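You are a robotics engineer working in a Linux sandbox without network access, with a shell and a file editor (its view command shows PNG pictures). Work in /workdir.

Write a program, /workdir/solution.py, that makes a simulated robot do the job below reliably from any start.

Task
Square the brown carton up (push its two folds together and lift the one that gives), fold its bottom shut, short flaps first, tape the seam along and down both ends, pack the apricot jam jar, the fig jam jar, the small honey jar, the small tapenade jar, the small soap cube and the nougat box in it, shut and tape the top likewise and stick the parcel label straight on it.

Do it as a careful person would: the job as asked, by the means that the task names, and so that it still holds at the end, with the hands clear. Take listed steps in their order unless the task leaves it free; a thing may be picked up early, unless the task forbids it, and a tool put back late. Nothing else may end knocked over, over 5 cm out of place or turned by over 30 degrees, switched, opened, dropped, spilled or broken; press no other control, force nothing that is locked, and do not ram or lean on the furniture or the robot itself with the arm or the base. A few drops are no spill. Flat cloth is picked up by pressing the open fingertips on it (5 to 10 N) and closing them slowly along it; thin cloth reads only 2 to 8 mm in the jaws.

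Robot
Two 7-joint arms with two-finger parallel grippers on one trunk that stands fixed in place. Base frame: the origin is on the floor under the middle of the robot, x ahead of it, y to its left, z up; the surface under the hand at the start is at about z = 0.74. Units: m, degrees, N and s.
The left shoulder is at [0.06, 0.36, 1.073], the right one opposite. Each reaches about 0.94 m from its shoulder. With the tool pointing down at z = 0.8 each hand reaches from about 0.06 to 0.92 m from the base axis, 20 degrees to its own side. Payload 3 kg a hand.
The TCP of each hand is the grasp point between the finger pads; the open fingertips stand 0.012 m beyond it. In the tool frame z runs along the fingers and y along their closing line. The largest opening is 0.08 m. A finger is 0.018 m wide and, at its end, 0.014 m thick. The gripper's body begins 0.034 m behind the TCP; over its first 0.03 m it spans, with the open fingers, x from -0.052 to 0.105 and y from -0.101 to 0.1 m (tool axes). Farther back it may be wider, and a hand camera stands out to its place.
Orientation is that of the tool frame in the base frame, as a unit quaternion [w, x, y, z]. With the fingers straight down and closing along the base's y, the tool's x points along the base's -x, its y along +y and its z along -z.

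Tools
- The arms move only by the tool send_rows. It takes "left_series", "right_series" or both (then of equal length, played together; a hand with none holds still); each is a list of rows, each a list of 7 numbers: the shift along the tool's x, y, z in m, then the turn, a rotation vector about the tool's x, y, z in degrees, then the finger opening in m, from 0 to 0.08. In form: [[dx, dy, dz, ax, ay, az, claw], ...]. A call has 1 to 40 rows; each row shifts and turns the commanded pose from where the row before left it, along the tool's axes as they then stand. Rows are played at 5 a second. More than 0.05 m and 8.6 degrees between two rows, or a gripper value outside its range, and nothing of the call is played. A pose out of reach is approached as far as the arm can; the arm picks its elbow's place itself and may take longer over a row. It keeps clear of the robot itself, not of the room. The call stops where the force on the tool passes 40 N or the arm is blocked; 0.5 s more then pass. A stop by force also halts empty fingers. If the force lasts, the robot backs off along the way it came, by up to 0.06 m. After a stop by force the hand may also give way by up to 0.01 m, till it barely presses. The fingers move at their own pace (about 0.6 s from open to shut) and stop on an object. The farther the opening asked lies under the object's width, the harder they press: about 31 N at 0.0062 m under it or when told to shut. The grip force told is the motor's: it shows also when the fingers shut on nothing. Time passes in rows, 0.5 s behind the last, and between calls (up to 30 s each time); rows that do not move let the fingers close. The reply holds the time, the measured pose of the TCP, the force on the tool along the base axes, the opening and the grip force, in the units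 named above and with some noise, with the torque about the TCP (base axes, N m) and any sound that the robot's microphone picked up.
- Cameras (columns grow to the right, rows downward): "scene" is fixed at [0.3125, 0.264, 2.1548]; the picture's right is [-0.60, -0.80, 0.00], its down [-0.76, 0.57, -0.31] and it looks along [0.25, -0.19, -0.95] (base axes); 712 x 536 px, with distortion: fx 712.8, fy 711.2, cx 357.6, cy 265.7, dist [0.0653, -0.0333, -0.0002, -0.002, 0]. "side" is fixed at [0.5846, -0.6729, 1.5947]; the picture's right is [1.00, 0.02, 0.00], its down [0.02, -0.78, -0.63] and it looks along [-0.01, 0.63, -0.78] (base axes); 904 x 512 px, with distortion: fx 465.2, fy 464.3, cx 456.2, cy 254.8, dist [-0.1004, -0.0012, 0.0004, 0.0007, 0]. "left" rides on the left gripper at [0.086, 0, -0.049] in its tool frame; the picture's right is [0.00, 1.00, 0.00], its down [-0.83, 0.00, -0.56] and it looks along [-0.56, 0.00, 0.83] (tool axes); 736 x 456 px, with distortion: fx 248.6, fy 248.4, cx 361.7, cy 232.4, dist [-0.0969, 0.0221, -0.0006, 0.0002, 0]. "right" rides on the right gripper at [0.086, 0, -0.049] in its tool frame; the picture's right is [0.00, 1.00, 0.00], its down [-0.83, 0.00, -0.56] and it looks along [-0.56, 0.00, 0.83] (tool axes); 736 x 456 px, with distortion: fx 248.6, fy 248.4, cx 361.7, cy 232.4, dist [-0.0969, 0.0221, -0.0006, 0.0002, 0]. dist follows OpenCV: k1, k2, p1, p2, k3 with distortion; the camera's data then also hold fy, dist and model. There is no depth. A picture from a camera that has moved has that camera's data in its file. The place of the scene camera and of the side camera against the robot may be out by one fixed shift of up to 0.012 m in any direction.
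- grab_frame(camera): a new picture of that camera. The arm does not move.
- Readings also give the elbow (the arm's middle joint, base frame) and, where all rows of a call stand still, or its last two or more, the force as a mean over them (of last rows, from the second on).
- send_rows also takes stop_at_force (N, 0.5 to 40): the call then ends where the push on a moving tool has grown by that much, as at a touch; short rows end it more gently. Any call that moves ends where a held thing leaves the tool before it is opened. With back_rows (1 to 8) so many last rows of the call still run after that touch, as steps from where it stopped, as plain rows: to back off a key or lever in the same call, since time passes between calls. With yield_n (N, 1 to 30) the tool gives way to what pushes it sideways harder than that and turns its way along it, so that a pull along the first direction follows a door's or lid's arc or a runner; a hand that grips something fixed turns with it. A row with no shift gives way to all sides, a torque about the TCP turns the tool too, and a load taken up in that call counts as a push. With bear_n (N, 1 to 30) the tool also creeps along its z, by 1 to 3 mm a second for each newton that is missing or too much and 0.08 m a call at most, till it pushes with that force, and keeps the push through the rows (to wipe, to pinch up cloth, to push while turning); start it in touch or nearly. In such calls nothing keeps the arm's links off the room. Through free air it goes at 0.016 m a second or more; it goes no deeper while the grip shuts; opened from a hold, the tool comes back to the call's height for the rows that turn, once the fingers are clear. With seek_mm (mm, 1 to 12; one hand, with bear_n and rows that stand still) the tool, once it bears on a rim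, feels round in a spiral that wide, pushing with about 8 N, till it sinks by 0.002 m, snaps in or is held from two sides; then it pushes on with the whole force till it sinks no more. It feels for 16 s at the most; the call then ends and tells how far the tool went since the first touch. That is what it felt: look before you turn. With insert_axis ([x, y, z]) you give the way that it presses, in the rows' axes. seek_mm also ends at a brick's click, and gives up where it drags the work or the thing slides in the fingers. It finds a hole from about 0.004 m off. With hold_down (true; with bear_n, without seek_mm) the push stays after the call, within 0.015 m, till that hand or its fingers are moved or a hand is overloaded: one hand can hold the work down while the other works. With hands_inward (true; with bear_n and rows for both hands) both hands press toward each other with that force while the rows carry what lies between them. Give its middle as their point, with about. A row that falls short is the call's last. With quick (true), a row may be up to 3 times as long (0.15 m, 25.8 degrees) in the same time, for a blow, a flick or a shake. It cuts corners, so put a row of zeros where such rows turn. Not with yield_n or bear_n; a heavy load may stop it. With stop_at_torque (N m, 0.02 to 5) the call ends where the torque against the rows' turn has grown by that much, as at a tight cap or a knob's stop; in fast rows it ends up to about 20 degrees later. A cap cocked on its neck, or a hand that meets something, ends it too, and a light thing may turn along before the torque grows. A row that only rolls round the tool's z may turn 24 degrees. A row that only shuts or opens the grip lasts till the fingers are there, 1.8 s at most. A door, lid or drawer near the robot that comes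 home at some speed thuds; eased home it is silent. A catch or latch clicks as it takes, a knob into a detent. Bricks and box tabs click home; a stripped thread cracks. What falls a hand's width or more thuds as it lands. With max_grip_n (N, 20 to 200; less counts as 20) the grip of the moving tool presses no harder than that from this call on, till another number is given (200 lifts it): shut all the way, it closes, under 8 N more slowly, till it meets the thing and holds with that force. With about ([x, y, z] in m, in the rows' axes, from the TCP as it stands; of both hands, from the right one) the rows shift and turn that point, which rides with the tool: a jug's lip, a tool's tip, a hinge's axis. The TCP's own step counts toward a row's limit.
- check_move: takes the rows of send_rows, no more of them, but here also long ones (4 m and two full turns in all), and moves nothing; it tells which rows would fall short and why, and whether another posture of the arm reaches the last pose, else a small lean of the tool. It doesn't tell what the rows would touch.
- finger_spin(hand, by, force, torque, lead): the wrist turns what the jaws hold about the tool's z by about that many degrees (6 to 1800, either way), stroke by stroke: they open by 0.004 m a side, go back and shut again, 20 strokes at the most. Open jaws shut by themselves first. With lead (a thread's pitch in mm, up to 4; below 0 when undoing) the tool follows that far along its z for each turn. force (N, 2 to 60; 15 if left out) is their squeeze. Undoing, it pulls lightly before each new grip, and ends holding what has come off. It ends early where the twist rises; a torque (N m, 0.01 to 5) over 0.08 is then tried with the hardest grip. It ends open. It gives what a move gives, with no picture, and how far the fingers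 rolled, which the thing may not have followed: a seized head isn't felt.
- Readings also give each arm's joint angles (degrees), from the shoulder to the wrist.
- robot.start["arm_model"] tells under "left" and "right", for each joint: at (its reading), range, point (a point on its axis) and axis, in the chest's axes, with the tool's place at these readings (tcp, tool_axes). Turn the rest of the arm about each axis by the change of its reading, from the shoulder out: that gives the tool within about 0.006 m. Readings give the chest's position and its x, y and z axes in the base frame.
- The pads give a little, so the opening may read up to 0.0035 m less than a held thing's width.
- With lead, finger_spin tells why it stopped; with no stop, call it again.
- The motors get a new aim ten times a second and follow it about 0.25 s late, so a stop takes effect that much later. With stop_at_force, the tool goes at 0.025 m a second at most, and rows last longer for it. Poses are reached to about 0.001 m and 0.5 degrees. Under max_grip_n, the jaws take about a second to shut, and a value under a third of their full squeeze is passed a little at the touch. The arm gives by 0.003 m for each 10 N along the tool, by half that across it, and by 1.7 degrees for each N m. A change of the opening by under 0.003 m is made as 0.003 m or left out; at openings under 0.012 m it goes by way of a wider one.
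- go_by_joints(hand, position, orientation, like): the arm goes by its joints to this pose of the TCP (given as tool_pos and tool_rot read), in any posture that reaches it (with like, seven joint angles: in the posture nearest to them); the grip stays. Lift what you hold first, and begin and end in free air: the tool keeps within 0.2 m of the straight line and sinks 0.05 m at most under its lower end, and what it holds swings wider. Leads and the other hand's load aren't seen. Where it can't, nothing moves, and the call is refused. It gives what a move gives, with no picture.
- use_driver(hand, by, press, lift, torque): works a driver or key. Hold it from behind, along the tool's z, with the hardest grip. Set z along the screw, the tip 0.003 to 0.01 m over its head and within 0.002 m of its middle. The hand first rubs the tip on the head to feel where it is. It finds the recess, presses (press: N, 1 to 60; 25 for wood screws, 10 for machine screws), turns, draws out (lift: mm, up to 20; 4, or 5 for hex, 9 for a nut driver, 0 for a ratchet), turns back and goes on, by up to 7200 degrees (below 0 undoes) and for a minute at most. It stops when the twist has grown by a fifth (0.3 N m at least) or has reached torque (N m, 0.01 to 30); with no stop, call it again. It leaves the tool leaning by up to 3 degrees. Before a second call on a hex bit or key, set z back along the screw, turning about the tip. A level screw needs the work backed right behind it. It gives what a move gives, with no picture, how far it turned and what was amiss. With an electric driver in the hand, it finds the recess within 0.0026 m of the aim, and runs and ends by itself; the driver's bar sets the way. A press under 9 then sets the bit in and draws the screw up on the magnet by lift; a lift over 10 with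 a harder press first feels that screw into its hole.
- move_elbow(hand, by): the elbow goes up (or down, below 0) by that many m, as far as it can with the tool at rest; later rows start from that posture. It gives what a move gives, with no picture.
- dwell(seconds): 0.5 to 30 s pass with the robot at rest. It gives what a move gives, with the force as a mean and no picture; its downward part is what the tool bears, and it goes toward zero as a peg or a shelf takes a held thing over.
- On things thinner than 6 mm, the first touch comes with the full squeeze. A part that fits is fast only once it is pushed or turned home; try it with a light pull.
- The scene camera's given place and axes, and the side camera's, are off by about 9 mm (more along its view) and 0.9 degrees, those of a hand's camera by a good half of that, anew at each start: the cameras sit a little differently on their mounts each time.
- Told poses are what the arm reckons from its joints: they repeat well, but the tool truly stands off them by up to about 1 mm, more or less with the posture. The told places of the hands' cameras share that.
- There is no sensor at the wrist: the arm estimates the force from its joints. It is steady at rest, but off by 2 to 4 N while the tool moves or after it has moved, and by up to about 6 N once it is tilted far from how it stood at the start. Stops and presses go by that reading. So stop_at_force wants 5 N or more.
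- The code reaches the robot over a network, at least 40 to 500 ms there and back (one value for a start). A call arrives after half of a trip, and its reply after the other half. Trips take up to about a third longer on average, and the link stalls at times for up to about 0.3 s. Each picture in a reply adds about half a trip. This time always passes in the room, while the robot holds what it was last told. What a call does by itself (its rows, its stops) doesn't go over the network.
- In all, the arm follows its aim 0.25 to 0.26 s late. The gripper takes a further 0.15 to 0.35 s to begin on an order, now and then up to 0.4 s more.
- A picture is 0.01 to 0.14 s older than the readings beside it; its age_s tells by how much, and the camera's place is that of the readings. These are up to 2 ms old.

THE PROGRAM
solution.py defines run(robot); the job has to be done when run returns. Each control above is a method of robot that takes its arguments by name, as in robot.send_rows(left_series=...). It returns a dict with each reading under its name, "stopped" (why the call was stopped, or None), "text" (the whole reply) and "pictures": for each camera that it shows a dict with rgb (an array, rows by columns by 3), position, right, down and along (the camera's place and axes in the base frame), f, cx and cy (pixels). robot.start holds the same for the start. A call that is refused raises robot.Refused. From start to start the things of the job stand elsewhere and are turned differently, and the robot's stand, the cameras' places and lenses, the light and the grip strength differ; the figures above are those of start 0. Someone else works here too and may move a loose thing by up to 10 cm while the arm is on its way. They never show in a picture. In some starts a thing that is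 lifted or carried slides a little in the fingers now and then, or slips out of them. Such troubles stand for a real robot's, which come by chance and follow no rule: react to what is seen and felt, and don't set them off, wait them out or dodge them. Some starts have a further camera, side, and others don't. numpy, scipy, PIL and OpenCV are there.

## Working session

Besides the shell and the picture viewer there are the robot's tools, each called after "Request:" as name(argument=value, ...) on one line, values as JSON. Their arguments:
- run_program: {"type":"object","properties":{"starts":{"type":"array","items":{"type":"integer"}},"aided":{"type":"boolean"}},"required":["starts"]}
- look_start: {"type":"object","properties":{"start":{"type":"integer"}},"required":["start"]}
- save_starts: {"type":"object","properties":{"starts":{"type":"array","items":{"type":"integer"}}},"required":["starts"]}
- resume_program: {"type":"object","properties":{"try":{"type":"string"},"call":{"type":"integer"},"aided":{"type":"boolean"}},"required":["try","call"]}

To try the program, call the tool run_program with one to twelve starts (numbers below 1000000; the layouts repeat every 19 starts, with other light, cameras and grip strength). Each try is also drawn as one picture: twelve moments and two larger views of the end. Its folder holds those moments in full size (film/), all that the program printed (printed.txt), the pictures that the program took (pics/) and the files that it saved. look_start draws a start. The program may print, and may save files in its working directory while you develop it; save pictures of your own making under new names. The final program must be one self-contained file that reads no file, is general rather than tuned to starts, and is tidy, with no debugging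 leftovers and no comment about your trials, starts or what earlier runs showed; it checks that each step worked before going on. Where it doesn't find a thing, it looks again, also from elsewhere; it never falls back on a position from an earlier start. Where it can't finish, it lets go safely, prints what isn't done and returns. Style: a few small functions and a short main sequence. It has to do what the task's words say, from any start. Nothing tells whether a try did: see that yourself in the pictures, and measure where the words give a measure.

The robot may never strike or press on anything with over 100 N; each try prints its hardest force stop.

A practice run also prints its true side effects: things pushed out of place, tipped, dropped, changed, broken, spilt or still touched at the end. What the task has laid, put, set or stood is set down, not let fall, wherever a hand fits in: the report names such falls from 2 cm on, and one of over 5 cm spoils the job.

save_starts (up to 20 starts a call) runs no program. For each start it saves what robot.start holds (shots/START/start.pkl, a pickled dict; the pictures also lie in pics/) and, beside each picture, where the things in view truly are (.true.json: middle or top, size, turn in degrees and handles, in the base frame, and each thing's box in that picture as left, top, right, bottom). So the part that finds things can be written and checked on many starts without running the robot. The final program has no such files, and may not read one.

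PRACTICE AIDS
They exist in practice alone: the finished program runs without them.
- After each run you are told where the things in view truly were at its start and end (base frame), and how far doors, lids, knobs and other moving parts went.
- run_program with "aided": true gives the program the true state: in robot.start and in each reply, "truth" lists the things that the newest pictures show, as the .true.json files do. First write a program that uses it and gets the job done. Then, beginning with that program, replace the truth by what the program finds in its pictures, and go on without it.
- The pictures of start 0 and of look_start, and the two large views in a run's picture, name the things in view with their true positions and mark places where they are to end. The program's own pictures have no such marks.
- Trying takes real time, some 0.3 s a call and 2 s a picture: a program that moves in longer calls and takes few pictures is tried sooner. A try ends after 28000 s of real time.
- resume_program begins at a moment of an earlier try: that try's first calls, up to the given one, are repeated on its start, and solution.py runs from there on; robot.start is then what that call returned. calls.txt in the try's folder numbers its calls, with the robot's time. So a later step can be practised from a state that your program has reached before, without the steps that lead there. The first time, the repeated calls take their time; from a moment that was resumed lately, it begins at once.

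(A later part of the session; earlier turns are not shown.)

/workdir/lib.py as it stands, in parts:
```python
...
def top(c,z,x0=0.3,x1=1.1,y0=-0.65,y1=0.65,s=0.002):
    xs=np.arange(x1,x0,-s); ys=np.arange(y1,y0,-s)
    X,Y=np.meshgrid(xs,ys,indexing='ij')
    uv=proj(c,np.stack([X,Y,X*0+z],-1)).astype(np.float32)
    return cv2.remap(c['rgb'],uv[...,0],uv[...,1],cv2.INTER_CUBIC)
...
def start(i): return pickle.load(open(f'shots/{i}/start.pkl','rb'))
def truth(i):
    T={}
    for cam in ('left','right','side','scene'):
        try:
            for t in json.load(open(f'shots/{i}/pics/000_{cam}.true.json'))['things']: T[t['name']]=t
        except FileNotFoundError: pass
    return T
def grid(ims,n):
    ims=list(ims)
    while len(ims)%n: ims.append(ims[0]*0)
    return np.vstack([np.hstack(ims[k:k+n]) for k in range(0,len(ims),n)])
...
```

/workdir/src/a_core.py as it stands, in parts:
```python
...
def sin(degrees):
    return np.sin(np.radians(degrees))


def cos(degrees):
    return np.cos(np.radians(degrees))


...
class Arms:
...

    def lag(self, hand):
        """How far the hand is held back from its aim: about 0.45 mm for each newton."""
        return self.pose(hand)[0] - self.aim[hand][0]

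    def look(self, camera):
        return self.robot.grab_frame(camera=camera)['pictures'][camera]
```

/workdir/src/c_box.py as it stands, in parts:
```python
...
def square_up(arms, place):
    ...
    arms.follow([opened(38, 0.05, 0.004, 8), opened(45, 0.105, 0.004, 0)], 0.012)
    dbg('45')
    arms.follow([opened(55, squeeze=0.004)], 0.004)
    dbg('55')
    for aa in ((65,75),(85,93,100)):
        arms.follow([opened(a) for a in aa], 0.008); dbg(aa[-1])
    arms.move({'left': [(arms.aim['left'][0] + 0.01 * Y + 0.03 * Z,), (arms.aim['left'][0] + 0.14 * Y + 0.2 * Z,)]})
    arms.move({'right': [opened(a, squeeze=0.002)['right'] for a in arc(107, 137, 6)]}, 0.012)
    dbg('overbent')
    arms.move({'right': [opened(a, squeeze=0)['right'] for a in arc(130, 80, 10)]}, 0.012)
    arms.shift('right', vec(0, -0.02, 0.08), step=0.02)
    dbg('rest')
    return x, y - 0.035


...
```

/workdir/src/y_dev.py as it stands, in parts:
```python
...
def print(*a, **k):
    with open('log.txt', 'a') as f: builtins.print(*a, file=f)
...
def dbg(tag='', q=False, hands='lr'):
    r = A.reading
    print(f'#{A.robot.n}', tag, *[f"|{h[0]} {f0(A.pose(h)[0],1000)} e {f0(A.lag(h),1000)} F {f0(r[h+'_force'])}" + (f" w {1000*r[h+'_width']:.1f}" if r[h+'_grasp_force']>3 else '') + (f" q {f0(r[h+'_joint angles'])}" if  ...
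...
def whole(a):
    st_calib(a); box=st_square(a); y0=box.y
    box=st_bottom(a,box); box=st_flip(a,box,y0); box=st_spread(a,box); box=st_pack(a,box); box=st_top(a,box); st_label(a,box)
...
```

```bash
cd /workdir && ./L
```

```text
runs/047_start11 10:42:21
#39 rel |l 621,244,956 e -0,0,0 F 2,-2,-2 |r 620,-225,873 e 0,0,1 F -1,1,0 | th 75 in 579,-30,813 y-90 t0
#41 later |l 621,244,956 e -0,0,0 F 2,-2,-2 |r 620,-225,873 e 0,0,1 F -1,1,0 | th 75 in 579,-30,813 y-90 t0
#43 ('bend', 137) |l 621,244,956 e 0,0,-0 F 1,1,-1 |r 620,-49,846 e 0,0,0 F -0,-0,2 | th 134 in 578,-30,813 y-90 t0
#46 rel |l 621,244,956 e 0,-0,0 F 1,0,-1 |r 620,-226,874 e -0,-1,1 F -0,0,1 | th 85 in 578,-30,813 y-90 t0
#48 later |l 621,244,956 e 0,-0,0 F 1,0,-1 |r 620,-226,874 e -0,-1,1 F -0,0,1 | th 85 in 578,-30,813 y-90 t0
#50 ('bend', 137) |l 621,244,956 e 0,0,0 F 1,1,0 |r 620,-50,846 e 0,-1,1 F -1,0,1 | th 134 in 577,-32,813 y-90 t0
#53 rel |l 621,244,956 e 0,0,-0 F 2,-0,-1 |r 620,-225,874 e -0,-0,2 F 0,2,-0 | th 89 in 577,-32,813 y-90 t0
#55 later |l 621,244,956 e 0,0,-0 F 2,-0,-1 |r 620,-225,874 e -0,-0,2 F 0,2,-0 | th 89 in 577,-32,813 y-90 t0
#57 ('bend', 137) |l 621,244,956 e 0,0,0 F 1,-1,-0 |r 620,-50,846 e 0,-1,0 F 0,-1,2 | th 134 in 577,-31,813 y-90 t0
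#60 rel |l 621,244,956 e 0,0,-0 F 1,-1,1 |r 620,-225,874 e -0,-0,2 F -1,2,0 | th 90 in 576,-32,813 y-90 t0
#62 later |l 621,244,956 e 0,0,-0 F 1,-1,1 |r 620,-225,874 e -0,-0,2 F -1,2,0 | th 90 in 576,-32,813 y-90 t0
#64 ('bend', 137) |l 621,244,956 e 0,0,0 F 1,-0,0 |r 620,-50,846 e -0,-1,1 F -0,-1,1 | th 134 in 577,-31,813 y-90 t0
#67 rel |l 621,244,956 e 0,-0,0 F 2,-0,0 |r 620,-226,875 e -0,-1,2 F -1,1,0 | th 90 in 577,-32,813 y-90 t0
#69 later |l 621,244,956 e 0,-0,0 F 2,-0,0 |r 620,-226,875 e -0,-1,2 F -1,1,0 | th 90 in 577,-32,813 y-90 t0
```

```bash
cd /workdir && for r in 023 024 025 026 027 028 029 030 031; do echo == $r; ./L 260 runs/${r}_start13 | grep -E "bent|let go|rest|spread|FAIL" | sed -e 's/|l.*| th/| th/' | head -12; done 2>&1 | cut -c1-200 | head -100
```

```text
== 023
FAILED stopped in row 12 (right hand): the force on the tool passed its limit at 40 N (the readings are from after the stop); the commanded pose is now the measured one
== 024
== 025
== 026
== 027
FAILED a pose was out of reach
== 028
#189 bent | th 90 BB:90 BT:-133 FB:90 FT:-135 RB:90 in 580,42,747 y0 t90
#190 let go | th 90 BT:-69 FT:-70 in 580,41,747 y0 t90
FAILED a pose was out of reach
== 029
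#188 bent | th 90 BB:90 BT:-146 FB:90 FT:-146 LB:90 RB:90 in 571,42,747 y0 t90
#189 let go | th 90 BB:90 BT:-76 FB:90 FT:-76 in 571,41,747 y0 t90
FAILED a pose was out of reach
== 030
#197 bent | th 90 LB:90 LT:-99 RB:90 RT:-101 in 573,41,747 y0 t90
#198 let go | th 90 BT:-76 FT:-76 LT:-50 RT:-51 in 573,41,747 y0 t90
== 031
#260 bent | th 90 LB:90 LT:101 RB:90 RT:99 in 573,41,747 y0 t90
#261 let go | th 90 BT:-76 FT:-76 LT:51 RT:49 in 573,41,747 y0 t90
#266 bent | th 90 BB:90 FB:90 LT:51 RT:49 in 573,41,747 y0 t90
#267 let go | th 90 BB:90 BT:-27 FB:90 FT:-25 LT:51 RT:49 in 573,41,747 y0 t90
#279 rest | th 90 BB:90 BT:6 FT:7 LT:67 RT:65 t90
FAILED stopped in row 11 (left hand): the force on the tool passed its limit at 49 N (the readings are from after the stop); the commanded pose is now the measured one
```

```bash
cd /workdir && python - <<'EOF'
s=open('src/c_box.py').read()
s=s.replace("""    dbg('overbent')
""","""    arms.wait(8)                                    # the creases take a while to set
    dbg('overbent')
""")
open('src/c_box.py','w').write(s)
s=open('src/a_core.py').read()
s=s.replace("""    def lag(self, hand):""","""    def wait(self, seconds):
        self.reading = self.robot.dwell(seconds=seconds)

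    def lag(self, hand):""")
open('src/a_core.py','w').write(s)
EOF
cat > e.py <<'EOF'
CALL0=0
def experiment(a): whole(a)
EOF
./B
```

```text
(no output)
```

Request:
run_program(starts=[11,6,15], aided=true)

```text
start 11: the program ran to its end; ended at 162 s after 75 calls; force stops 1, the hardest at 42 N; side effects: pc carton left bottom is still touched; pc carton right bottom is still touched; pc carton front bottom is still touched; picture: runs/048_start11/film.png
truly, at the start (base frame, m): brown carton middle [0.611, 0.073, 0.741], turned -16.0 degrees; apricot jam jar middle [0.775, 0.374, 0.774], turned -108.0 degrees; brown carton inside top [0.599, 0.033, 0.813], turned -16.0 degrees; fig jam jar middle [0.75, 0.296, 0.774], turned -108.0 degrees; small honey jar middle [0.856, 0.348, 0.774], turned -108.0 degrees; small tapenade jar middle [0.831, 0.27, 0.774], turned -108.0 degrees; small soap cube middle [0.694, 0.4, 0.767], turned -108.0 degrees; nougat box middle [0.669, 0.321, 0.765], turned -108.0 degrees; parcel label middle [0.674, -0.517, 0.815], turned -78.0 degrees; green tape gun middle [0.648, -0.298, 0.769], turned 0.0 degrees; brown carton front bottom flap middle [0.588, -0.006, 0.741], turned to 0.0 degrees (shut 90.0, open 0.0); brown carton left bottom flap middle [0.56, 0.005, 0.747], turned to 0.0 degrees (shut 90.0, open 0.0); brown carton back bottom flap middle [0.723, -0.045, 0.75], turned to 0.0 degrees (shut 90.0, open 0.0); brown carton left top flap middle [0.604, 0.158, 0.747], turned to 0.0 degrees (shut 90.0, open 0.0); brown carton right bottom flap middle [0.753, -0.05, 0.744], turned to -0.0 degrees (shut 90.0, open 0.0); brown carton front top flap middle [0.634, 0.153, 0.741], turned to 0.0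 degrees (shut 90.0, open 0.0)
truly, at the end (base frame, m): brown carton middle [0.57, 0.04, 0.858], turned 180.0 degrees; apricot jam jar middle [0.775, 0.374, 0.774], turned -108.0 degrees; brown carton inside top [0.57, -0.031, 0.9], turned 180.0 degrees; fig jam jar middle [0.75, 0.296, 0.774], turned -108.0 degrees; small honey jar middle [0.856, 0.348, 0.774], turned -108.0 degrees; small tapenade jar middle [0.831, 0.27, 0.774], turned -108.0 degrees; small soap cube middle [0.694, 0.4, 0.767], turned -108.0 degrees; nougat box middle [0.669, 0.321, 0.765], turned -108.0 degrees; parcel label middle [0.674, -0.517, 0.815], turned -78.0 degrees; brown carton front bottom flap middle [0.57, 0.041, 0.941], turned to -0.8 degrees (shut 90.0, open 0.0); brown carton back bottom flap middle [0.562, -0.103, 0.941], turned to -1.2 degrees (shut 90.0, open 0.0); brown carton left bottom flap middle [0.636, -0.029, 0.919], turned to 61.2 degrees (shut 90.0, open 0.0); brown carton right bottom flap middle [0.497, -0.033, 0.917], turned to 66.0 degrees (shut 90.0, open 0.0); brown carton back wall middle [0.562, -0.103, 0.858], turned to 93.3 degrees (shut 90.0, open 0.0); brown carton left wall middle [0.667, -0.031, 0.858], turned to 86.7 degrees (shut 90.0, open 0.0); brown carton right wall middle [0.464, -0.031, 0.858], turned to 86.7 degrees (shut 90.0, open 0.0)
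truly, parts that move: brown carton front bottom flap turns from 90 (shut) to 0 (open) degrees: 0 at the start, -0.8 to 0.1 on the way, -0.8 at the end; brown carton left bottom flap turns from 90 (shut) to 0 (open) degrees: 0 at the start, 0 to 104 on the way, 61.2 at the end; brown carton back bottom flap turns from 90 (shut) to 0 (open) degrees: 0 at the start, -2.2 to 0.2 on the way, -1.2 at the end; brown carton left top flap turns from 90 (shut) to 0 (open) degrees: 0 at the start, 0 to 0 on the way, 0 at the end; brown carton right bottom flap turns from 90 (shut) to 0 (open) degrees: -0 at the start, -0 to 105 on the way, 66 at the end; brown carton front top flap turns from 90 (shut) to 0 (open) degrees: 0 at the start, 0 to 0.5 on the way, 0.5 at the end; brown carton left wall turns from 90 (shut) to 0 (open) degrees: 2 at the start, 2 to 133.6 on the way, 86.7 at the end; brown carton back top flap turns from 90 (shut) to 0 (open) degrees: 0 at the start, 0 to 0 on the way, 0 at the end

start 6: the program ran to its end; ended at 28 s after 23 calls; force stops 1, the hardest at 43 N; side effects: pc gun is still touched; picture: runs/048_start6/film.png
truly, at the start (base frame, m): brown carton middle [0.562, -0.103, 0.741], turned -71.0 degrees; apricot jam jar middle [0.667, 0.182, 0.774], turned 12.0 degrees; brown carton inside top [0.523, -0.117, 0.813], turned -71.0 degrees; fig jam jar middle [0.747, 0.199, 0.774], turned 12.0 degrees; small honey jar middle [0.649, 0.265, 0.774], turned 12.0 degrees; small tapenade jar middle [0.729, 0.282, 0.774], turned 12.0 degrees; small soap cube middle [0.685, 0.099, 0.767], turned 12.0 degrees; nougat box middle [0.765, 0.116, 0.765], turned 12.0 degrees; parcel label middle [0.653, -0.568, 0.815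], turned -73.0 degrees; goods tray middle [0.707, 0.191, 0.748], turned 12.0 degrees; brown carton back bottom flap middle [0.53, -0.262, 0.75], turned to 0.0 degrees (shut 90.0, open 0.0); brown carton front bottom flap middle [0.484, -0.13, 0.741], turned to 0.0 degrees (shut 90.0, open 0.0); brown carton left bottom flap middle [0.477, -0.101, 0.747], turned to 0.0 degrees (shut 90.0, open 0.0); brown carton left top flap middle [0.627, -0.048, 0.747], turned to 0.0 degrees (shut 90.0, open 0.0); brown carton back wall middle [0.608, -0.235, 0.75], turned to 178.0 degrees (shut 90.0, open 0.0); brown carton left wall middle [0.552, -0.075, 0.747], turned to 2.0 degrees (shut 90.0, open 0.0)
truly, at the end (base frame, m): brown carton middle [0.562, -0.103, 0.741], turned -71.0 degrees; apricot jam jar middle [0.667, 0.182, 0.774], turned 12.0 degrees; brown carton inside top [0.523, -0.117, 0.813], turned -71.0 degrees; fig jam jar middle [0.747, 0.199, 0.774], turned 12.0 degrees; small honey jar middle [0.649, 0.265, 0.774], turned 12.0 degrees; small tapenade jar middle [0.729, 0.282, 0.774], turned 12.0 degrees; small soap cube middle [0.685, 0.099, 0.767], turned 12.0 degrees; nougat box middle [0.765, 0.116, 0.765], turned 12.0 degrees; parcel label middle [0.653, -0.568, 0.815], turned -73.0 degrees; green tape gun middle [0.609, -0.403, 0.772], turned 2.0 degrees; brown carton left wall middle [0.552, -0.075, 0.747], turned to 2.0 degrees (shut 90.0, open 0.0); brown carton left top flap middle [0.627, -0.048, 0.747], turned to 0.0 degrees (shut 90.0, open 0.0); brown carton left bottom flap middle [0.477, -0.101, 0.747], turned to 0.0 degrees (shut 90.0, open 0.0); brown carton right top flap middle [0.693, -0.237, 0.744], turned to -0.0 degrees (shut 90.0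, open 0.0); brown carton back wall middle [0.608, -0.235, 0.75], turned to 178.0 degrees (shut 90.0, open 0.0); brown carton front top flap middle [0.641, -0.076, 0.741], turned to 0.0 degrees (shut 90.0, open 0.0)
truly, parts that move: brown carton back bottom flap turns from 90 (shut) to 0 (open) degrees: 0 at the start, 0 to 0 on the way, 0 at the end; brown carton front bottom flap turns from 90 (shut) to 0 (open) degrees: 0 at the start, 0 to 0 on the way, 0 at the end; brown carton left bottom flap turns from 90 (shut) to 0 (open) degrees: 0 at the start, 0 to 0 on the way, 0 at the end; brown carton left top flap turns from 90 (shut) to 0 (open) degrees: 0 at the start, 0 to 0 on the way, 0 at the end; brown carton back wall turns from 90 (shut) to 0 (open) degrees: 178 at the start, 178 to 178 on the way, 178 at the end; brown carton left wall turns from 90 (shut) to 0 (open) degrees: 2 at the start, 2 to 2 on the way, 2 at the end; brown carton back top flap turns from 90 (shut) to 0 (open) degrees: 0 at the start, 0 to 0 on the way, 0 at the end; brown carton front top flap turns from 90 (shut) to 0 (open) degrees: 0 at the start, 0 to 0 on the way, 0 at the end

start 15: the program ran to its end; ended at 47 s after 33 calls; force stops 0; side effects: pc carton right is still touched; pc carton back is still touched; picture: runs/048_start15/film.png
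truly, at the start (base frame, m): brown carton middle [0.653, 0.185, 0.741], turned -103.0 degrees; apricot jam jar middle [0.59, 0.487, 0.774], turned -86.0 degrees; brown carton inside top [0.612, 0.194, 0.813], turned -103.0 degrees; fig jam jar middle [0.596, 0.406, 0.774], turned -86.0 degrees; small honey jar middle [0.675, 0.493, 0.774], turned -86.0 degrees; small tapenade jar middle [0.681, 0.411, 0.774], turned -86.0 degrees; small soap cube middle [0.506, 0.482, 0.767], turned -86.0 degrees; nougat box middle [0.511, 0.4, 0.765], turned -86.0 degrees; parcel label middle [0.6, -0.363, 0.815], turned -86.0 degrees; brown carton back wall middle [0.621, 0.048, 0.75], turned to 178.0 degrees (shut 90.0, open 0.0); brown carton back bottom flap middle [0.541, 0.067, 0.75], turned to 0.0 degrees (shut 90.0, open 0.0); brown carton back top flap middle [0.702, 0.029, 0.75], turned to 0.0 degrees (shut 90.0, open 0.0); brown carton right bottom flap middle [0.537, 0.037, 0.744], turned to -0.0 degrees (shut 90.0, open 0.0); goods tray middle [0.593, 0.446, 0.748], turned -86.0 degrees; green tape gun middle [0.605, -0.169, 0.769], turned 11.0 degrees; brown carton front bottom flap middle [0.572, 0.203, 0.741], turned to 0.0 degrees (shut 90.0, open 0.0)
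truly, at the end (base frame, m): brown carton middle [0.622, 0.098, 0.741], turned -90.0 degrees; apricot jam jar middle [0.59, 0.487, 0.774], turned -86.0 degrees; brown carton inside top [0.579, 0.098, 0.813], turned -90.0 degrees; fig jam jar middle [0.596, 0.406, 0.774], turned -86.0 degrees; small honey jar middle [0.675, 0.493, 0.774], turned -86.0 degrees; small tapenade jar middle [0.681, 0.411, 0.774], turned -86.0 degrees; small soap cube middle [0.506, 0.482, 0.767], turned -86.0 degrees; nougat box middle [0.511, 0.4, 0.765], turned -86.0 degrees; parcel label middle [0.6, -0.363, 0.815], turned -86.0 degrees; brown carton right wall middle [0.621, 0.043, 0.797], turned to 130.9 degrees (shut 90.0, open 0.0); brown carton right bottom flap middle [0.542, 0.043, 0.797], turned to -0.0 degrees (shut 90.0, open 0.0); brown carton right top flap middle [0.701, 0.042, 0.797], turned to -0.0 degrees (shut 90.0, open 0.0); brown carton back wall middle [0.622, 0.189, 0.85], turned to 49.1 degrees (shut 90.0, open 0.0); brown carton front bottom flap middle [0.539, 0.098, 0.742], turned to 0.1 degrees (shut 90.0, open 0.0); brown carton back bottom flap middle [0.539, 0.19, 0.85], turned to 0.0 degrees (shut 90.0, open 0.0); brown carton front top flap middle [0.704, 0.097, 0.742], turned to 0.2 degrees (shut 90.0, open 0.0)
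truly, parts that move: brown carton back wall turns from 90 (shut) to 0 (open) degrees: 178 at the start, 49.1 to 178 on the way, 49.1 at the end; brown carton back bottom flap turns from 90 (shut) to 0 (open) degrees: 0 at the start, 0 to 0 on the way, 0 at the end; brown carton back top flap turns from 90 (shut) to 0 (open) degrees: 0 at the start, 0 to 0 on the way, 0 at the end; brown carton right bottom flap turns from 90 (shut) to 0 (open) degrees: -0 at the start, -0 to -0 on the way, -0 at the end; brown carton front bottom flap turns from 90 (shut) to 0 (open) degrees: 0 at the start, 0 to 0.1 on the way, 0.1 at the end; brown carton left bottom flap turns from 90 (shut) to 0 (open) degrees: 0 at the start, 0 to 0 on the way, 0 at the end; brown carton left wall turns from 90 (shut) to 0 (open) degrees: 2 at the start, 2 to 105 on the way, 105 at the end; brown carton left top flap turns from 90 (shut) to 0 (open) degrees: 0 at the start, 0 to 0 on the way, 0 at the end
```

```bash
cd /workdir && for r in runs/048*; do ./L 200 $r | tail -22; done
```

```text
#31 38 |l 620,167,755 e 0,4,-0 F 0,6,2 |r 620,-158,839 e -0,-2,1 F -2,-8,3 | th 38 in 577,59,813 y-90
#32 45 |l 620,63,753 e 0,4,-0 F 1,9,2 |r 620,-251,853 e -0,-1,1 F -1,-4,4 | th 46 in 577,-46,813 y-90
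#33 55 |l 620,65,755 e -0,4,-1 F 0,3,-2 |r 620,-233,868 e 0,-1,2 F -0,-6,6 | th 57 in 577,-49,815 y-90
#34 75 |l 620,75,757 e 0,3,0 F 3,4,3 |r 620,-190,888 e 0,-2,4 F -1,-7,10 | th 73 in 578,-44,813 y-90
#35 100 |l 621,107,757 e 1,6,1 F 1,10,0 |r 621,-126,892 e 1,1,8 F -2,-5,18 | th 100 in 578,-44,813 y-90
#38 overbent |l 620,242,956 e 1,1,-0 F 2,0,0 |r 619,-48,847 e -1,1,1 F -1,1,2 | th 133 in 578,-29,813 y-90
#40 rest |l 620,243,956 e 1,1,-0 F 2,0,-0 |r 620,-198,966 e -0,1,1 F -1,0,-0 | th 89 in 578,-30,813 y-90
#42 posture left |l 580,155,1060 e -0,-0,0 F 2,-2,-1 q 17,2,4,117,-0,60,22 |r 579,-244,1060 e -1,1,0 F -1,0,1 q 4,-2,9,123,1,59,12 | th 89 in 578,-30,813 y-90
#44 ('tube', array([ .62, -.03, -90. ]), .62, -.045249999999999985) | th 89 in 578,-30,813 y-90 t0
#48 pinched |l 451,280,1080 e 1,-0,0 F 0,-2,0 q 16,-27,-4,144,-2,62,13 |r 524,-29,885 e -2,1,-0 F -2,-0,1 w 2.6 q 27,29,23,138,-134,88,72 | th 89 in 578,-30,813 y-90 t0
#49 above |l 451,280,1080 e 1,-0,0 F 1,0,0 q 16,-27,-4,144,-2,62,13 |r 640,-29,970 e -2,2,1 F -1,-1,-0 w 2.6 q 5,29,29,97,-16,58,-51 | th 86 BB:-2 in 569,-24,913 y-90 t88
#50 set |l 451,280,1080 e 1,-0,0 F 0,0,0 |r 641,-29,954 e -1,2,4 F -1,-1,8 w 2.6 | th 86 in 569,-24,900 y-90 t90
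#55 ('b_open', '569,-24', 90, 'off', '-1,6') | th 86 in 569,-24,900 y-90 t90
#57 bent |l 570,48,906 e 1,-1,11 F 0,-3,27 q 16,26,0,123,95,68,32 |r 569,-94,906 e -0,3,10 F 0,-0,27 q -5,26,17,125,87,66,31 | th 89 LB:104 RB:105 in 569,-23,900 y-89 t90
#58 let go |l 569,62,1022 e 0,1,-2 F 3,-4,1 |r 567,-108,1023 e -2,1,-1 F -2,-2,-2 | th 89 LB:55 RB:55 in 569,-23,900 y-89 t90
#61 ('b_short', '569,-23', 91, 'off', '0,1') | th 89 LB:55 RB:55 in 569,-23,900 y-89 t90
#64 pinched |l 450,280,1080 e 0,0,0 F 1,-0,-2 |r 639,-20,950 e -1,1,-0 F -2,-1,1 w 2.6 | th 89 LB:55 RB:55 in 568,-22,900 y-89 t90
#67 swung |l 451,280,1080 e 1,0,0 F 1,-0,-0 |r 569,-100,1029 e -1,1,-1 F -1,-0,-0 | th 87 LB:55 RB:55 in 572,-29,900 y-180 t90
#70 ('b_swung', '572,-29', 0, 'off', '2,1') | th 87 LB:55 RB:55 in 572,-29,900 y-180 t90
 STOP 72 stopped in row 14 (left hand): the force on the tool passed its limit 
FAILED stopped in row 14 (left hand): the force on the tool passed its limit at 42 N (the readings are from after the stop); the commanded pose is now the measured one
#72 abort |l 575,-17,946 e 0,0,0 F 2,-1,4 q 30,20,4,114,21,37,109 |r 610,-130,963 e -2,2,-0 F -2,-2,-0 q -8,21,16,120,78,66,42 | th 87 LB:62 RB:67 in 570,-31,900 y180 t90
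runs/048_start15 10:50:06
[ .6372 .1163 -103. ] .34500000000000003 -.10650000000000001 .11925000000000001 .01
#21 folds |l 676,289,755 e -0,2,-0 F -1,3,0 q -25,50,35,105,-59,46,-55 |r 598,-57,754 e 1,-1,-1 F -2,-4,1 q 16,46,16,101,-29,46,-26 | th 2 in 612,194,813 y-103 t0
#22 slid |l 620,296,755 e 0,1,-0 F 0,4,-0 q -27,44,35,116,-59,43,-40 |r 621,-59,755 e 1,-1,-1 F -4,-3,-2 q 15,48,17,98,-33,47,-38 | th 2 in 579,190,813 y-90 t0
#23 air |l 621,297,773 e 1,7,-0 F -1,15,-1 |r 622,-58,771 e 2,-8,-2 F -2,-15,-1 | th 15 in 580,182,823 y-90 t6
#24 38 |l 620,296,755 e 0,3,-0 F 0,7,2 |r 621,-29,838 e 1,-2,0 F -2,-10,1 | th 38 in 579,188,813 y-90 t0
#25 45 |l 620,192,753 e 0,3,-0 F -0,6,-0 |r 621,-122,853 e 1,-1,1 F -2,-5,-0 | th 46 in 579,82,813 y-90 t0
#26 55 |l 620,193,756 e 0,2,-1 F 0,6,-2 |r 621,-104,868 e 1,-2,1 F 0,-7,4 | th 58 in 579,79,816 y-90 t2
#27 75 |l 620,203,758 e -0,1,1 F -2,5,2 |r 621,-61,888 e 1,-3,4 F -4,-9,10 | th 74 in 579,83,813 y-90 t0
#28 100 |l 620,232,756 e -0,1,-1 F -1,3,-1 |r 621,3,889 e 1,1,5 F -2,-4,10 | th 105 in 578,73,813 y-90 t0
 NOTE 30 ['right hand out of reach, approached as far as the arm can: row 12 (row 12: the arm is stretched; short by .008 m and .0 degrees)']
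FAILED a pose was out of reach
#30 abort |l 620,371,956 e -0,0,-1 F -0,-2,-1 q -76,39,76,122,-30,52,-74 |r 619,74,850 e 0,0,0 F -2,0,0 q 44,79,9,24,-36,107,-43 | th 131 in 579,98,813 y-90 t0
runs/048_start6 10:50:06
[ .5855 -.1695 -71. ] .044000000000000004 -.3355 -.14575000000000002 -.08
 STOP 20 stopped in row 5 (right hand): the force on the tool passed its limit 
FAILED stopped in row 5 (right hand): the force on the tool passed its limit at 43 N (the readings are from after the stop); the commanded pose is now the measured one
#20 abort |l 524,10,785 e 0,0,0 F -0,0,-0 q 15,40,24,109,-30,48,-12 |r 652,-349,804 e 0,0,0 F 1,3,3 q -17,33,19,117,-41,34,-76 | th 2 in 523,-117,813 y-71 t0
```

```bash
cd /workdir && cat > lay.py <<'EOF'
from lib import *
import sys
ims=[]
for i in range(19):
    s=start(i); c=s['pictures']['scene']
    im=top(c,0.76,0.33,1.0,-0.7,0.62,0.003)[:,:,::-1].copy()
    im=(255*(im/255.)**0.6).astype(np.uint8)
    for x in (0.4,0.5,0.6,0.7,0.8): cv2.line(im,(0,int((1.0-x)/0.003)),(8,int((1.0-x)/0.003)),(0,255,0),1)
    for y in np.arange(-0.6,0.61,0.1): cv2.line(im,(int((0.62-y)/0.003),im.shape[0]-(14 if abs(y)<0.01 else 6)),(int((0.62-y)/0.003),im.shape[0]),(0,255,0),1)
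    cv2.putText(im,str(i),(10,18),0,0.6,(0,255,0),2); ims.append(im)
cv2.imwrite('v/lay.png',grid(ims,4))
for i in range(19):
    T=truth(i); t=T['brown carton inside']; y=np.radians(t['yaw']); f=np.array(t['top'][:2])+0.07*np.array([np.cos(y),np.sin(y)])+0.042*np.array([-np.sin(y),np.cos(y)])
    g=T.get('green tape gun'); G=np.array([v['centre'][:2] for k,v in T.items() if 'jar' in k or 'soap' in k or 'nougat' in k])
    print(i,'flat',f.round(2),t['yaw'],'gun',g and (g['centre'][:2],g['yaw']),'tray',G.mean(0).round(2),T['fig jam jar']['yaw'] if 'fig jam jar' in T else None,'ymin',G[:,1].min(),len(G), T.get('goods tray',{}).get('size'))
EOF
python lay.py
```

```text
0 flat [ 0.59 -0.  ] -55.0 gun None tray [0.71 0.34] -134.0 ymin 0.247 6 None
1 flat [ 0.64 -0.08] -71.0 gun ([0.664, -0.318], 1.0) tray [0.78 0.23] -89.0 ymin 0.19 6 None
2 flat [0.63 0.02] -81.0 gun None tray [0.75 0.38] -174.0 ymin 0.287 6 None
3 flat [ 0.63 -0.1 ] -123.0 gun None tray [0.62 0.26] -179.0 ymin 0.17 6 None
4 flat [ 0.61 -0.03] -119.0 gun ([0.674, -0.336], -4.0) tray [0.74 0.32] 93.0 ymin 0.279 6 [0.165, 0.26, 0.016]
5 flat [0.63 0.04] -69.0 gun None tray [0.79 0.41] 91.0 ymin 0.369 6 None
6 flat [ 0.59 -0.17] -71.0 gun None tray [0.71 0.19] 12.0 ymin 0.099 6 [0.165, 0.26, 0.016]
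7 flat [ 0.62 -0.03] -103.0 gun None tray [0.75 0.33] -22.0 ymin 0.233 6 None
8 flat [0.64 0.07] -126.0 gun ([0.635, -0.243], 4.0) tray [0.62 0.43] -106.0 ymin 0.366 6 [0.165, 0.26, 0.016]
9 flat [ 0.61 -0.03] -69.0 gun None tray [0.61 0.36] 69.0 ymin 0.288 6 [0.165, 0.26, 0.016]
10 flat [0.6  0.02] -99.0 gun None tray [0.71 0.38] -137.0 ymin 0.292 6 [0.165, 0.26, 0.016]
11 flat [0.68 0.05] -16.0 gun ([0.648, -0.298], 0.0) tray [0.76 0.33] -108.0 ymin 0.27 6 None
12 flat [ 0.57 -0.07] -95.0 gun ([0.581, -0.331], -2.0) tray [0.7  0.22] -100.0 ymin 0.165 6 [0.165, 0.26, 0.016]
13 flat [0.58 0.08] -90.0 gun ([0.619, -0.202], -2.0) tray [0.72 0.45] -47.0 ymin 0.36 6 [0.165, 0.26, 0.016]
14 flat [0.62 0.07] -80.0 gun ([0.648, -0.176], -10.0) tray [0.71 0.41] -166.0 ymin 0.322 6 None
15 flat [0.64 0.12] -103.0 gun ([0.605, -0.169], 11.0) tray [0.59 0.45] -86.0 ymin 0.4 6 [0.165, 0.26, 0.016]
16 flat [ 0.64 -0.04] -82.0 gun ([0.622, -0.283], -3.0) tray [0.61 0.34] 172.0 ymin 0.245 6 None
17 flat [ 0.66 -0.  ] -64.0 gun ([0.665, -0.246], -4.0) tray [0.64 0.32] 71.0 ymin 0.25 6 None
18 flat [ 0.61 -0.13] -89.0 gun ([0.59, -0.378], 8.0) tray [0.67 0.2 ] -134.0 ymin 0.115 6 [0.165, 0.26, 0.016]
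```

View /workdir/v/lay.png

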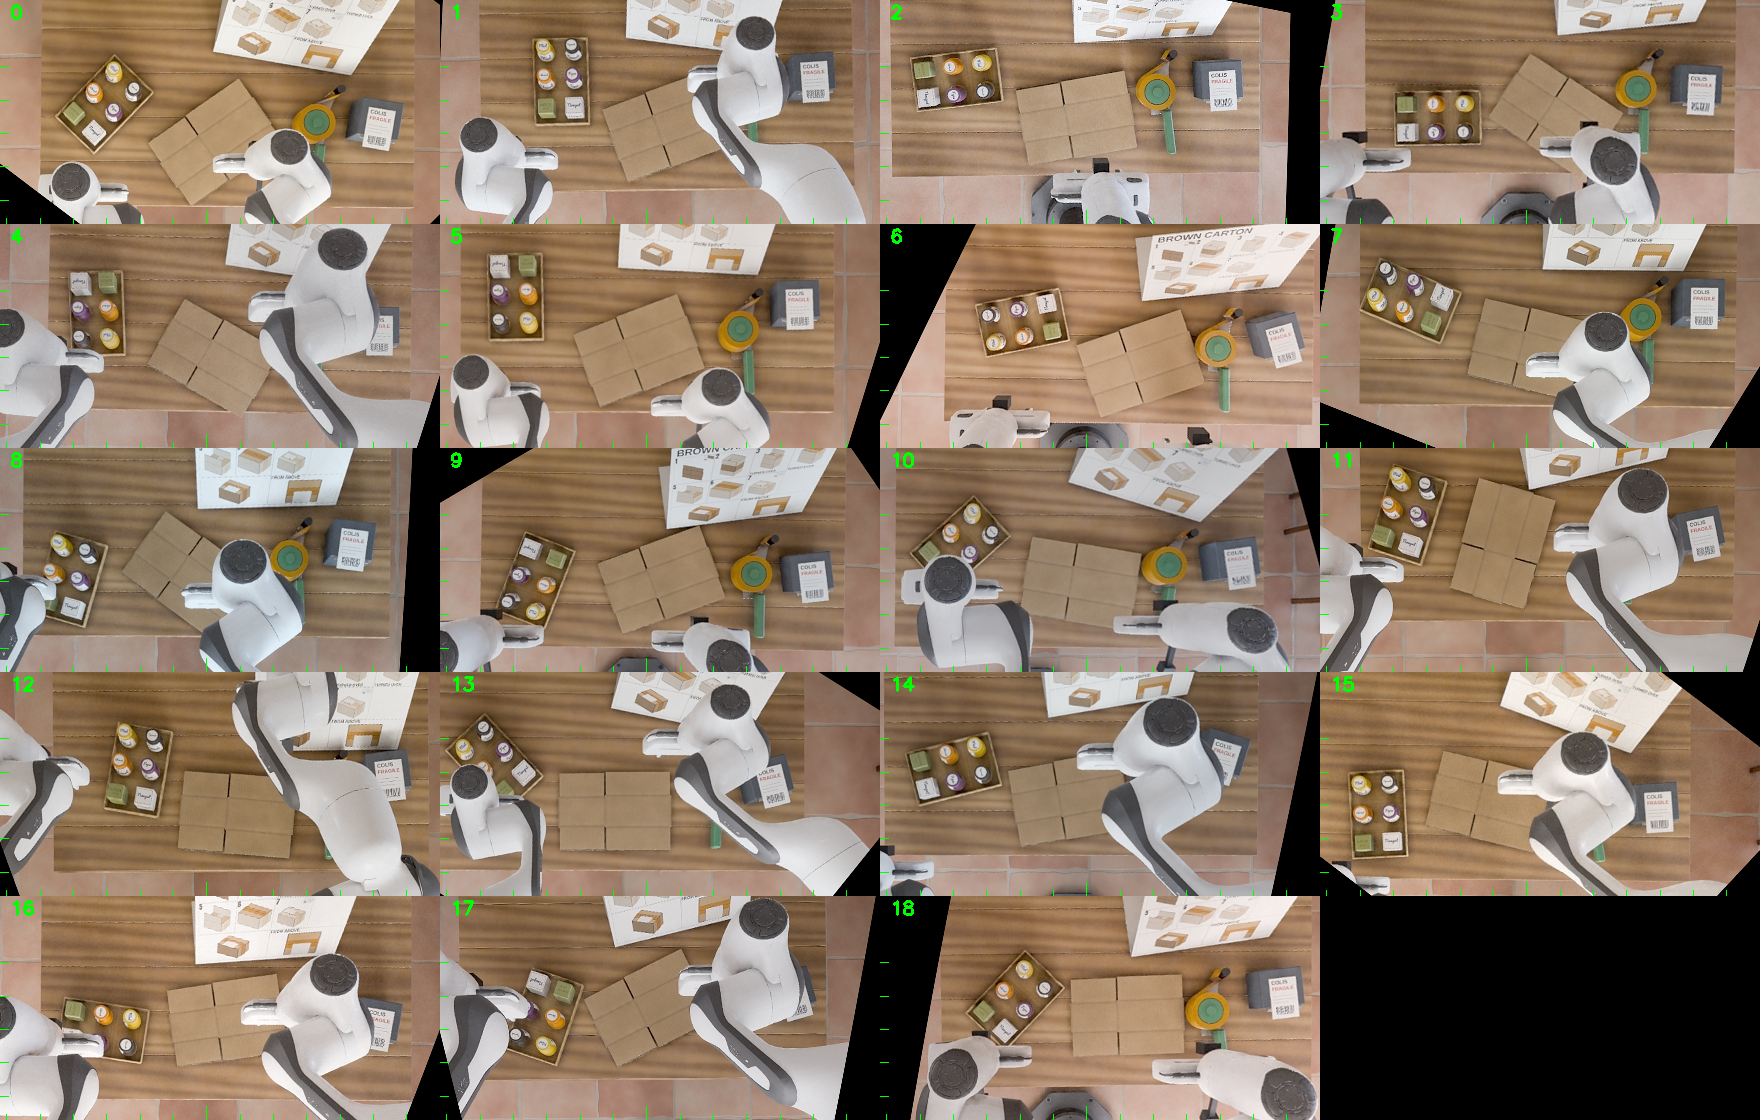

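```bash
cd /workdir && grep -n "def bend_pair" -A16 runs/029_start13/solution.py; grep -n "bend_pair(" runs/0{29,30,31,32}_start13/solution.py | cut -c1-200; ./L 260 runs/029_start13 | head; ./L 260 runs/030_start13 | head -8; ./L 260 runs/032_start13 | head -30
```

```text
291:def bend_pair(arms, box, sides, rots, first, last):
292-    """Bends two opposite flaps from one angle to another and eases them back to rest."""
293-    face = np.sign(last - first)
294-
295-    def poses(angle, gap=0.0):
296-        return {h: on_flap(box, sides[h], angle, rots[h], 0.06, face, gap) for h in HANDS}
297-    arms.follow([raised(poses(first, 0.015), 0.07), poses(first, 0.015)])
298-    arms.follow([poses(a) for a in arc(first, last)], 0.01)
299-    dbg('bent',1)
300-    arms.follow([poses(a) for a in arc(last, last - 60 * face)] + [raised(poses(last - 60 * face, 0.01), 0.08)], 0.02)
301-    dbg('let go')
302-
303-
304-def fold_long_flaps(arms, box, first):
305-    """Holds the short flaps down and folds the long ones over them, which locks the short ones."""
306-    sides = {'left': box.across, 'right': -box.across}
307-    holder = lean(box.across, 20)
runs/029_start13/solution.py:291:def bend_pair(arms, box, sides, rots, first, last):
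runs/029_start13/solution.py:480:    bend_pair(a, box, S, {h:lean(S[h],75) for h in S}, 0, 103)
runs/029_start13/solution.py:499:    bend_pair(a, box, L, {h:lean(L[h],0,-1) for h in L}, 0, -148); a.look('side')
runs/029_start13/solution.py:502:    bend_pair(a, box, S, {'left':lean(S['left'],15,-1),'right':lean(S['right'],0,-1)}, 0, -105); a.look('side')
runs/029_start13/solution.py:513:    bend_pair(a, box, S, {'left':lean(S['left'],25,-1),'right':lean(S['right'],0,-1)}, -50, 103); a.look('side')
runs/029_start13/solution.py:516:    bend_pair(a, box, L, {h:lean(L[h],35,-1) for h in L}, -85, 0); a.look('side')
runs/030_start13/solution.py:291:def bend_pair(arms, box, left, first, last, leans, camera=-1):
runs/030_start13/solution.py:484:    bend_pair(a, box, box.along, 0, 103, [(75,75)]*2, 1)
runs/030_start13/solution.py:503:    if not skip: bend_pair(a, box, box.across, 0, -148, [(0,5)]*2); a.look('side')
runs/030_start13/solution.py:506:    bend_pair(a, box, -box.along, 0, -100, ENDS); a.look('side')
runs/030_start13/solution.py:517:    bend_pair(a, box, -box.along, -45, 103, ENDS); a.look('side')
runs/030_start13/solution.py:520:    bend_pair(a, box, box.across, -80, 0, [(35,35)]*2); a.look('side')
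runs/031_start13/solution.py:291:def bend_pair(arms, box, left, first, last, leans, camera=-1):
runs/031_start13/solution.py:484:    bend_pair(a, box, box.along, 0, 103, [(75,75)]*2, 1)
runs/031_start13/solution.py:503:    if not skip: bend_pair(a, box, box.across, 0, -148, [(0,5)]*2); a.look('side')
runs/031_start13/solution.py:506:    bend_pair(a, box, -box.along, 0, -100, ENDS); a.look('side')
runs/031_start13/solution.py:517:    bend_pair(a, box, -box.along, -45, 103, ENDS); a.look('side')
runs/031_start13/solution.py:520:    bend_pair(a, box, box.across, -80, 0, [(35,35)]*2); a.look('side')
runs/032_start13/solution.py:303:def bend_pair(arms, box, left, first, last, leans, camera=-1):
runs/032_start13/solution.py:496:    bend_pair(a, box, box.along, 0, 118, [(75,75)]*2, 1)
runs/032_start13/solution.py:515:    if not skip: bend_pair(a, box, box.across, 0, -148, [(0,5)]*2); a.look('side')
runs/032_start13/solution.py:518:    bend_pair(a, box, -box.along, 0, -100, ENDS); a.look('side')
runs/032_start13/solution.py:529:    bend_pair(a, box, -box.along, -50, 116, ENDS); a.home()
runs/032_start13/solution.py:531:    bend_pair(a, box, box.across, -80, 0, [(35,35)]*2); a.home()
runs/029_start13 10:52:37
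Box(x=0.572, y=0.054, yaw=-1.0, height=0.1665)
#171 squeezed |l 491,138,890 e 0,4,0 F 2,13,-1 q -69,-51,105,159,-15,-30,-17 |r 488,-26,891 e 1,-3,1 F -1,-11,4 q 7,16,36,137,-107,41,46 | th 90 BB:90 FB:90 FT:2 RB:90 in 573,55,900 y179 t90
#172 rolled |l 594,122,946 e 0,5,-0 F -0,10,-0 q -11,48,44,79,-12,100,-56 |r 594,-41,946 e 1,-3,-0 F 1,-9,-2 q 2,53,38,67,-8,103,-53 | th 90 BB:90 FB:90 RB:90 in 601,41,862 y0 t90
#174 down |l 570,182,1020 e 0,0,-0 F -1,-1,-1 |r 571,-101,1020 e 1,1,-0 F -0,-1,-2 | th 90 BB:90 FB:90 RB:90 t90
 right top flap [.478, .04, .945] [.513, .04, .945] .0 
 back top flap [.475, -.032, .843] [.51, -.031, .843] -.5 
#179 pinched |l 500,299,1049 e 0,-1,-1 F 0,-1,-1 q -43,-25,48,139,21,60,-8 |r 468,40,945 e 0,1,1 F 1,4,2 w 2.4 q 25,24,37,137,-124,89,63 | th 90 FB:90 RB:90 in 599,41,843 y-44 t90
#180 above |l 500,299,1049 e 0,-1,-1 F -0,-1,-1 q -43,-25,48,139,21,60,-8 |r 671,41,902 e -0,1,0 F -0,4,-2 w 2.4 q 5,51,40,79,-34,62,-40 | th 90 BB:90 FB:90 RB:90 RT:-6 t90
#181 set |l 500,299,1049 e 0,-1,-1 F -1,-1,-1 |r 671,41,881 e -0,1,-0 F 0,0,-2 w 2.7 | th 90 BB:90 FB:90 RB:90 t90
runs/030_start13 10:52:37
Box(x=0.571, y=0.041, yaw=0.0, height=0.098)
Box(x=0.571, y=0.041, yaw=0.0, height=0.098)
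#197 bent |l 414,41,838 e -0,0,1 F -0,-0,2 q -72,-28,123,143,46,21,13 |r 725,41,839 e -1,-0,-1 F 1,3,3 q 6,70,47,57,-47,70,-132 | th 90 LB:90 LT:-99 RB:90 RT:-101 in 573,41,747 y0 t90
#198 let go |l 448,41,979 e 1,-0,-0 F -0,-0,-1 |r 694,41,977 e 0,-0,-2 F 1,3,-1 | th 90 BT:-76 FT:-76 LT:-50 RT:-51 in 573,41,747 y0 t90
#207 got |l 695,476,796 e 1,-2,-2 F -1,-0,0 w 40.5 | th 90 BT:-76 FT:-76 LT:-50 in 573,41,747 y0 t90
#209 in |l 625,9,805 e -0,-2,-1 F -0,1,-2 w 40.5 | th 90 BB:90 BT:-76 FB:90 RB:90 RT:-51 in 573,41,747 y0 t90
#211 out |l 625,10,929 e 0,-0,-1 F -0,0,-2 | th 90 BB:90 BT:-76 FT:-76 RB:90 RT:-51 in 573,41,747 y0 t90
runs/032_start13 10:52:37
Box(x=0.573, y=0.041, yaw=0.0, height=0.098)
#260 bent |l 506,40,835 e 0,-1,1 F 2,0,4 q -3,27,37,131,-90,28,110 |r 637,41,836 e -1,0,2 F -2,1,3 q -4,71,62,72,-50,79,-125 | th 90 LB:90 LT:114 RB:90 RT:112 in 573,41,747 y0 t90
#261 let go |l 495,40,959 e -1,-1,-1 F 2,2,-1 |r 647,41,962 e -1,0,0 F -1,0,-0 | th 90 BT:-76 FT:-76 LT:58 RT:57 in 573,41,747 y0 t90
#263 posture right |l 450,279,1080 e 1,-1,-0 F 1,1,-1 q -4,-27,15,144,8,63,5 |r 450,-280,1080 e -0,0,0 F 1,-0,1 q 11,-27,0,144,0,62,11 | th 90 BT:-76 FT:-76 LT:58 RT:57 in 573,41,747 y0 t90
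Box(x=0.573, y=0.041, yaw=0.0, height=0.098)
#266 bent |l 573,126,900 e 0,-2,-0 F 0,3,-2 q 15,16,4,128,57,39,-118 |r 572,-46,900 e -0,0,0 F 0,-1,0 q 34,20,-7,122,62,38,-113 | th 90 BB:90 FB:90 FT:2 LT:58 RT:57 in 573,41,747 y0 t90
#267 let go |l 573,186,936 e -0,-2,-1 F 1,-0,-2 |r 573,-105,936 e -0,0,-1 F 0,-1,-2 | th 90 BT:-28 FB:90 FT:-27 LT:58 RT:57 in 573,41,747 y0 t90
Box(x=0.573, y=0.041, yaw=0.0, height=0.098)
#271 held |l 573,51,849 e -0,-3,1 F 2,1,2 q 9,27,21,123,21,24,98 |r 533,-88,877 e -0,1,1 F -1,-1,1 q 7,24,6,130,92,64,27 | th 90 BB:90 BT:-28 FB:90 FT:-27 LT:90 RT:90 in 573,41,747 y0 t90
#272 right |l 572,51,848 e -0,-3,1 F 2,-1,2 |r 532,-6,869 e -1,2,1 F 1,-2,3 | th 90 BT:60 FB:90 FT:-27 LT:90 RT:90 in 573,41,747 y0 t90
#275 left |l 572,87,869 e -1,-3,1 F 2,2,2 |r 532,-6,869 e -1,2,1 F -0,-2,4 | th 90 BT:60 FB:90 FT:61 LT:88 RT:88 in 573,41,747 y0 t90
#276 both |l 573,80,850 e -0,-3,3 F 1,1,9 |r 533,1,850 e 0,2,3 F 1,-1,10 | th 90 BT:90 FB:90 FT:90 LT:90 RT:90 in 573,41,747 y0 t90
#277 rest |l 573,122,954 e -0,-3,-0 F 0,-0,-5 |r 533,-42,954 e -0,1,-0 F 0,-0,-0 | th 90 BT:14 FT:14 LT:78 RT:78 in 573,41,747 y0 t90
#282 gun |l 450,278,1080 e -0,-2,-0 F -0,-0,0 |r 574,-214,769 e -0,1,0 F 1,-0,-0 w 21.9 | th 90 BB:90 BT:14 LB:90 RB:90 in 573,41,747 y0 t90
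Box(x=0.573, y=0.041, yaw=0.0, height=0.098)
 STOP 286 stopped in row 12 (left hand): the force on the tool passed its limit 
FAILED stopped in row 12 (left hand): the force on the tool passed its limit at 58 N (the readings are from after the stop); the commanded pose is now the measured one
#286 abort |l 501,37,881 e 0,0,0 F -3,0,10 q -85,-25,126,142,-2,2,49 |r 772,-79,1100 e 0,-0,-0 F 2,-2,-6 w 21.9 q -6,41,18,80,84,77,70 | th 90 BT:9 FT:10 LB:90 LT:75 in 573,41,747 y0 t90
```

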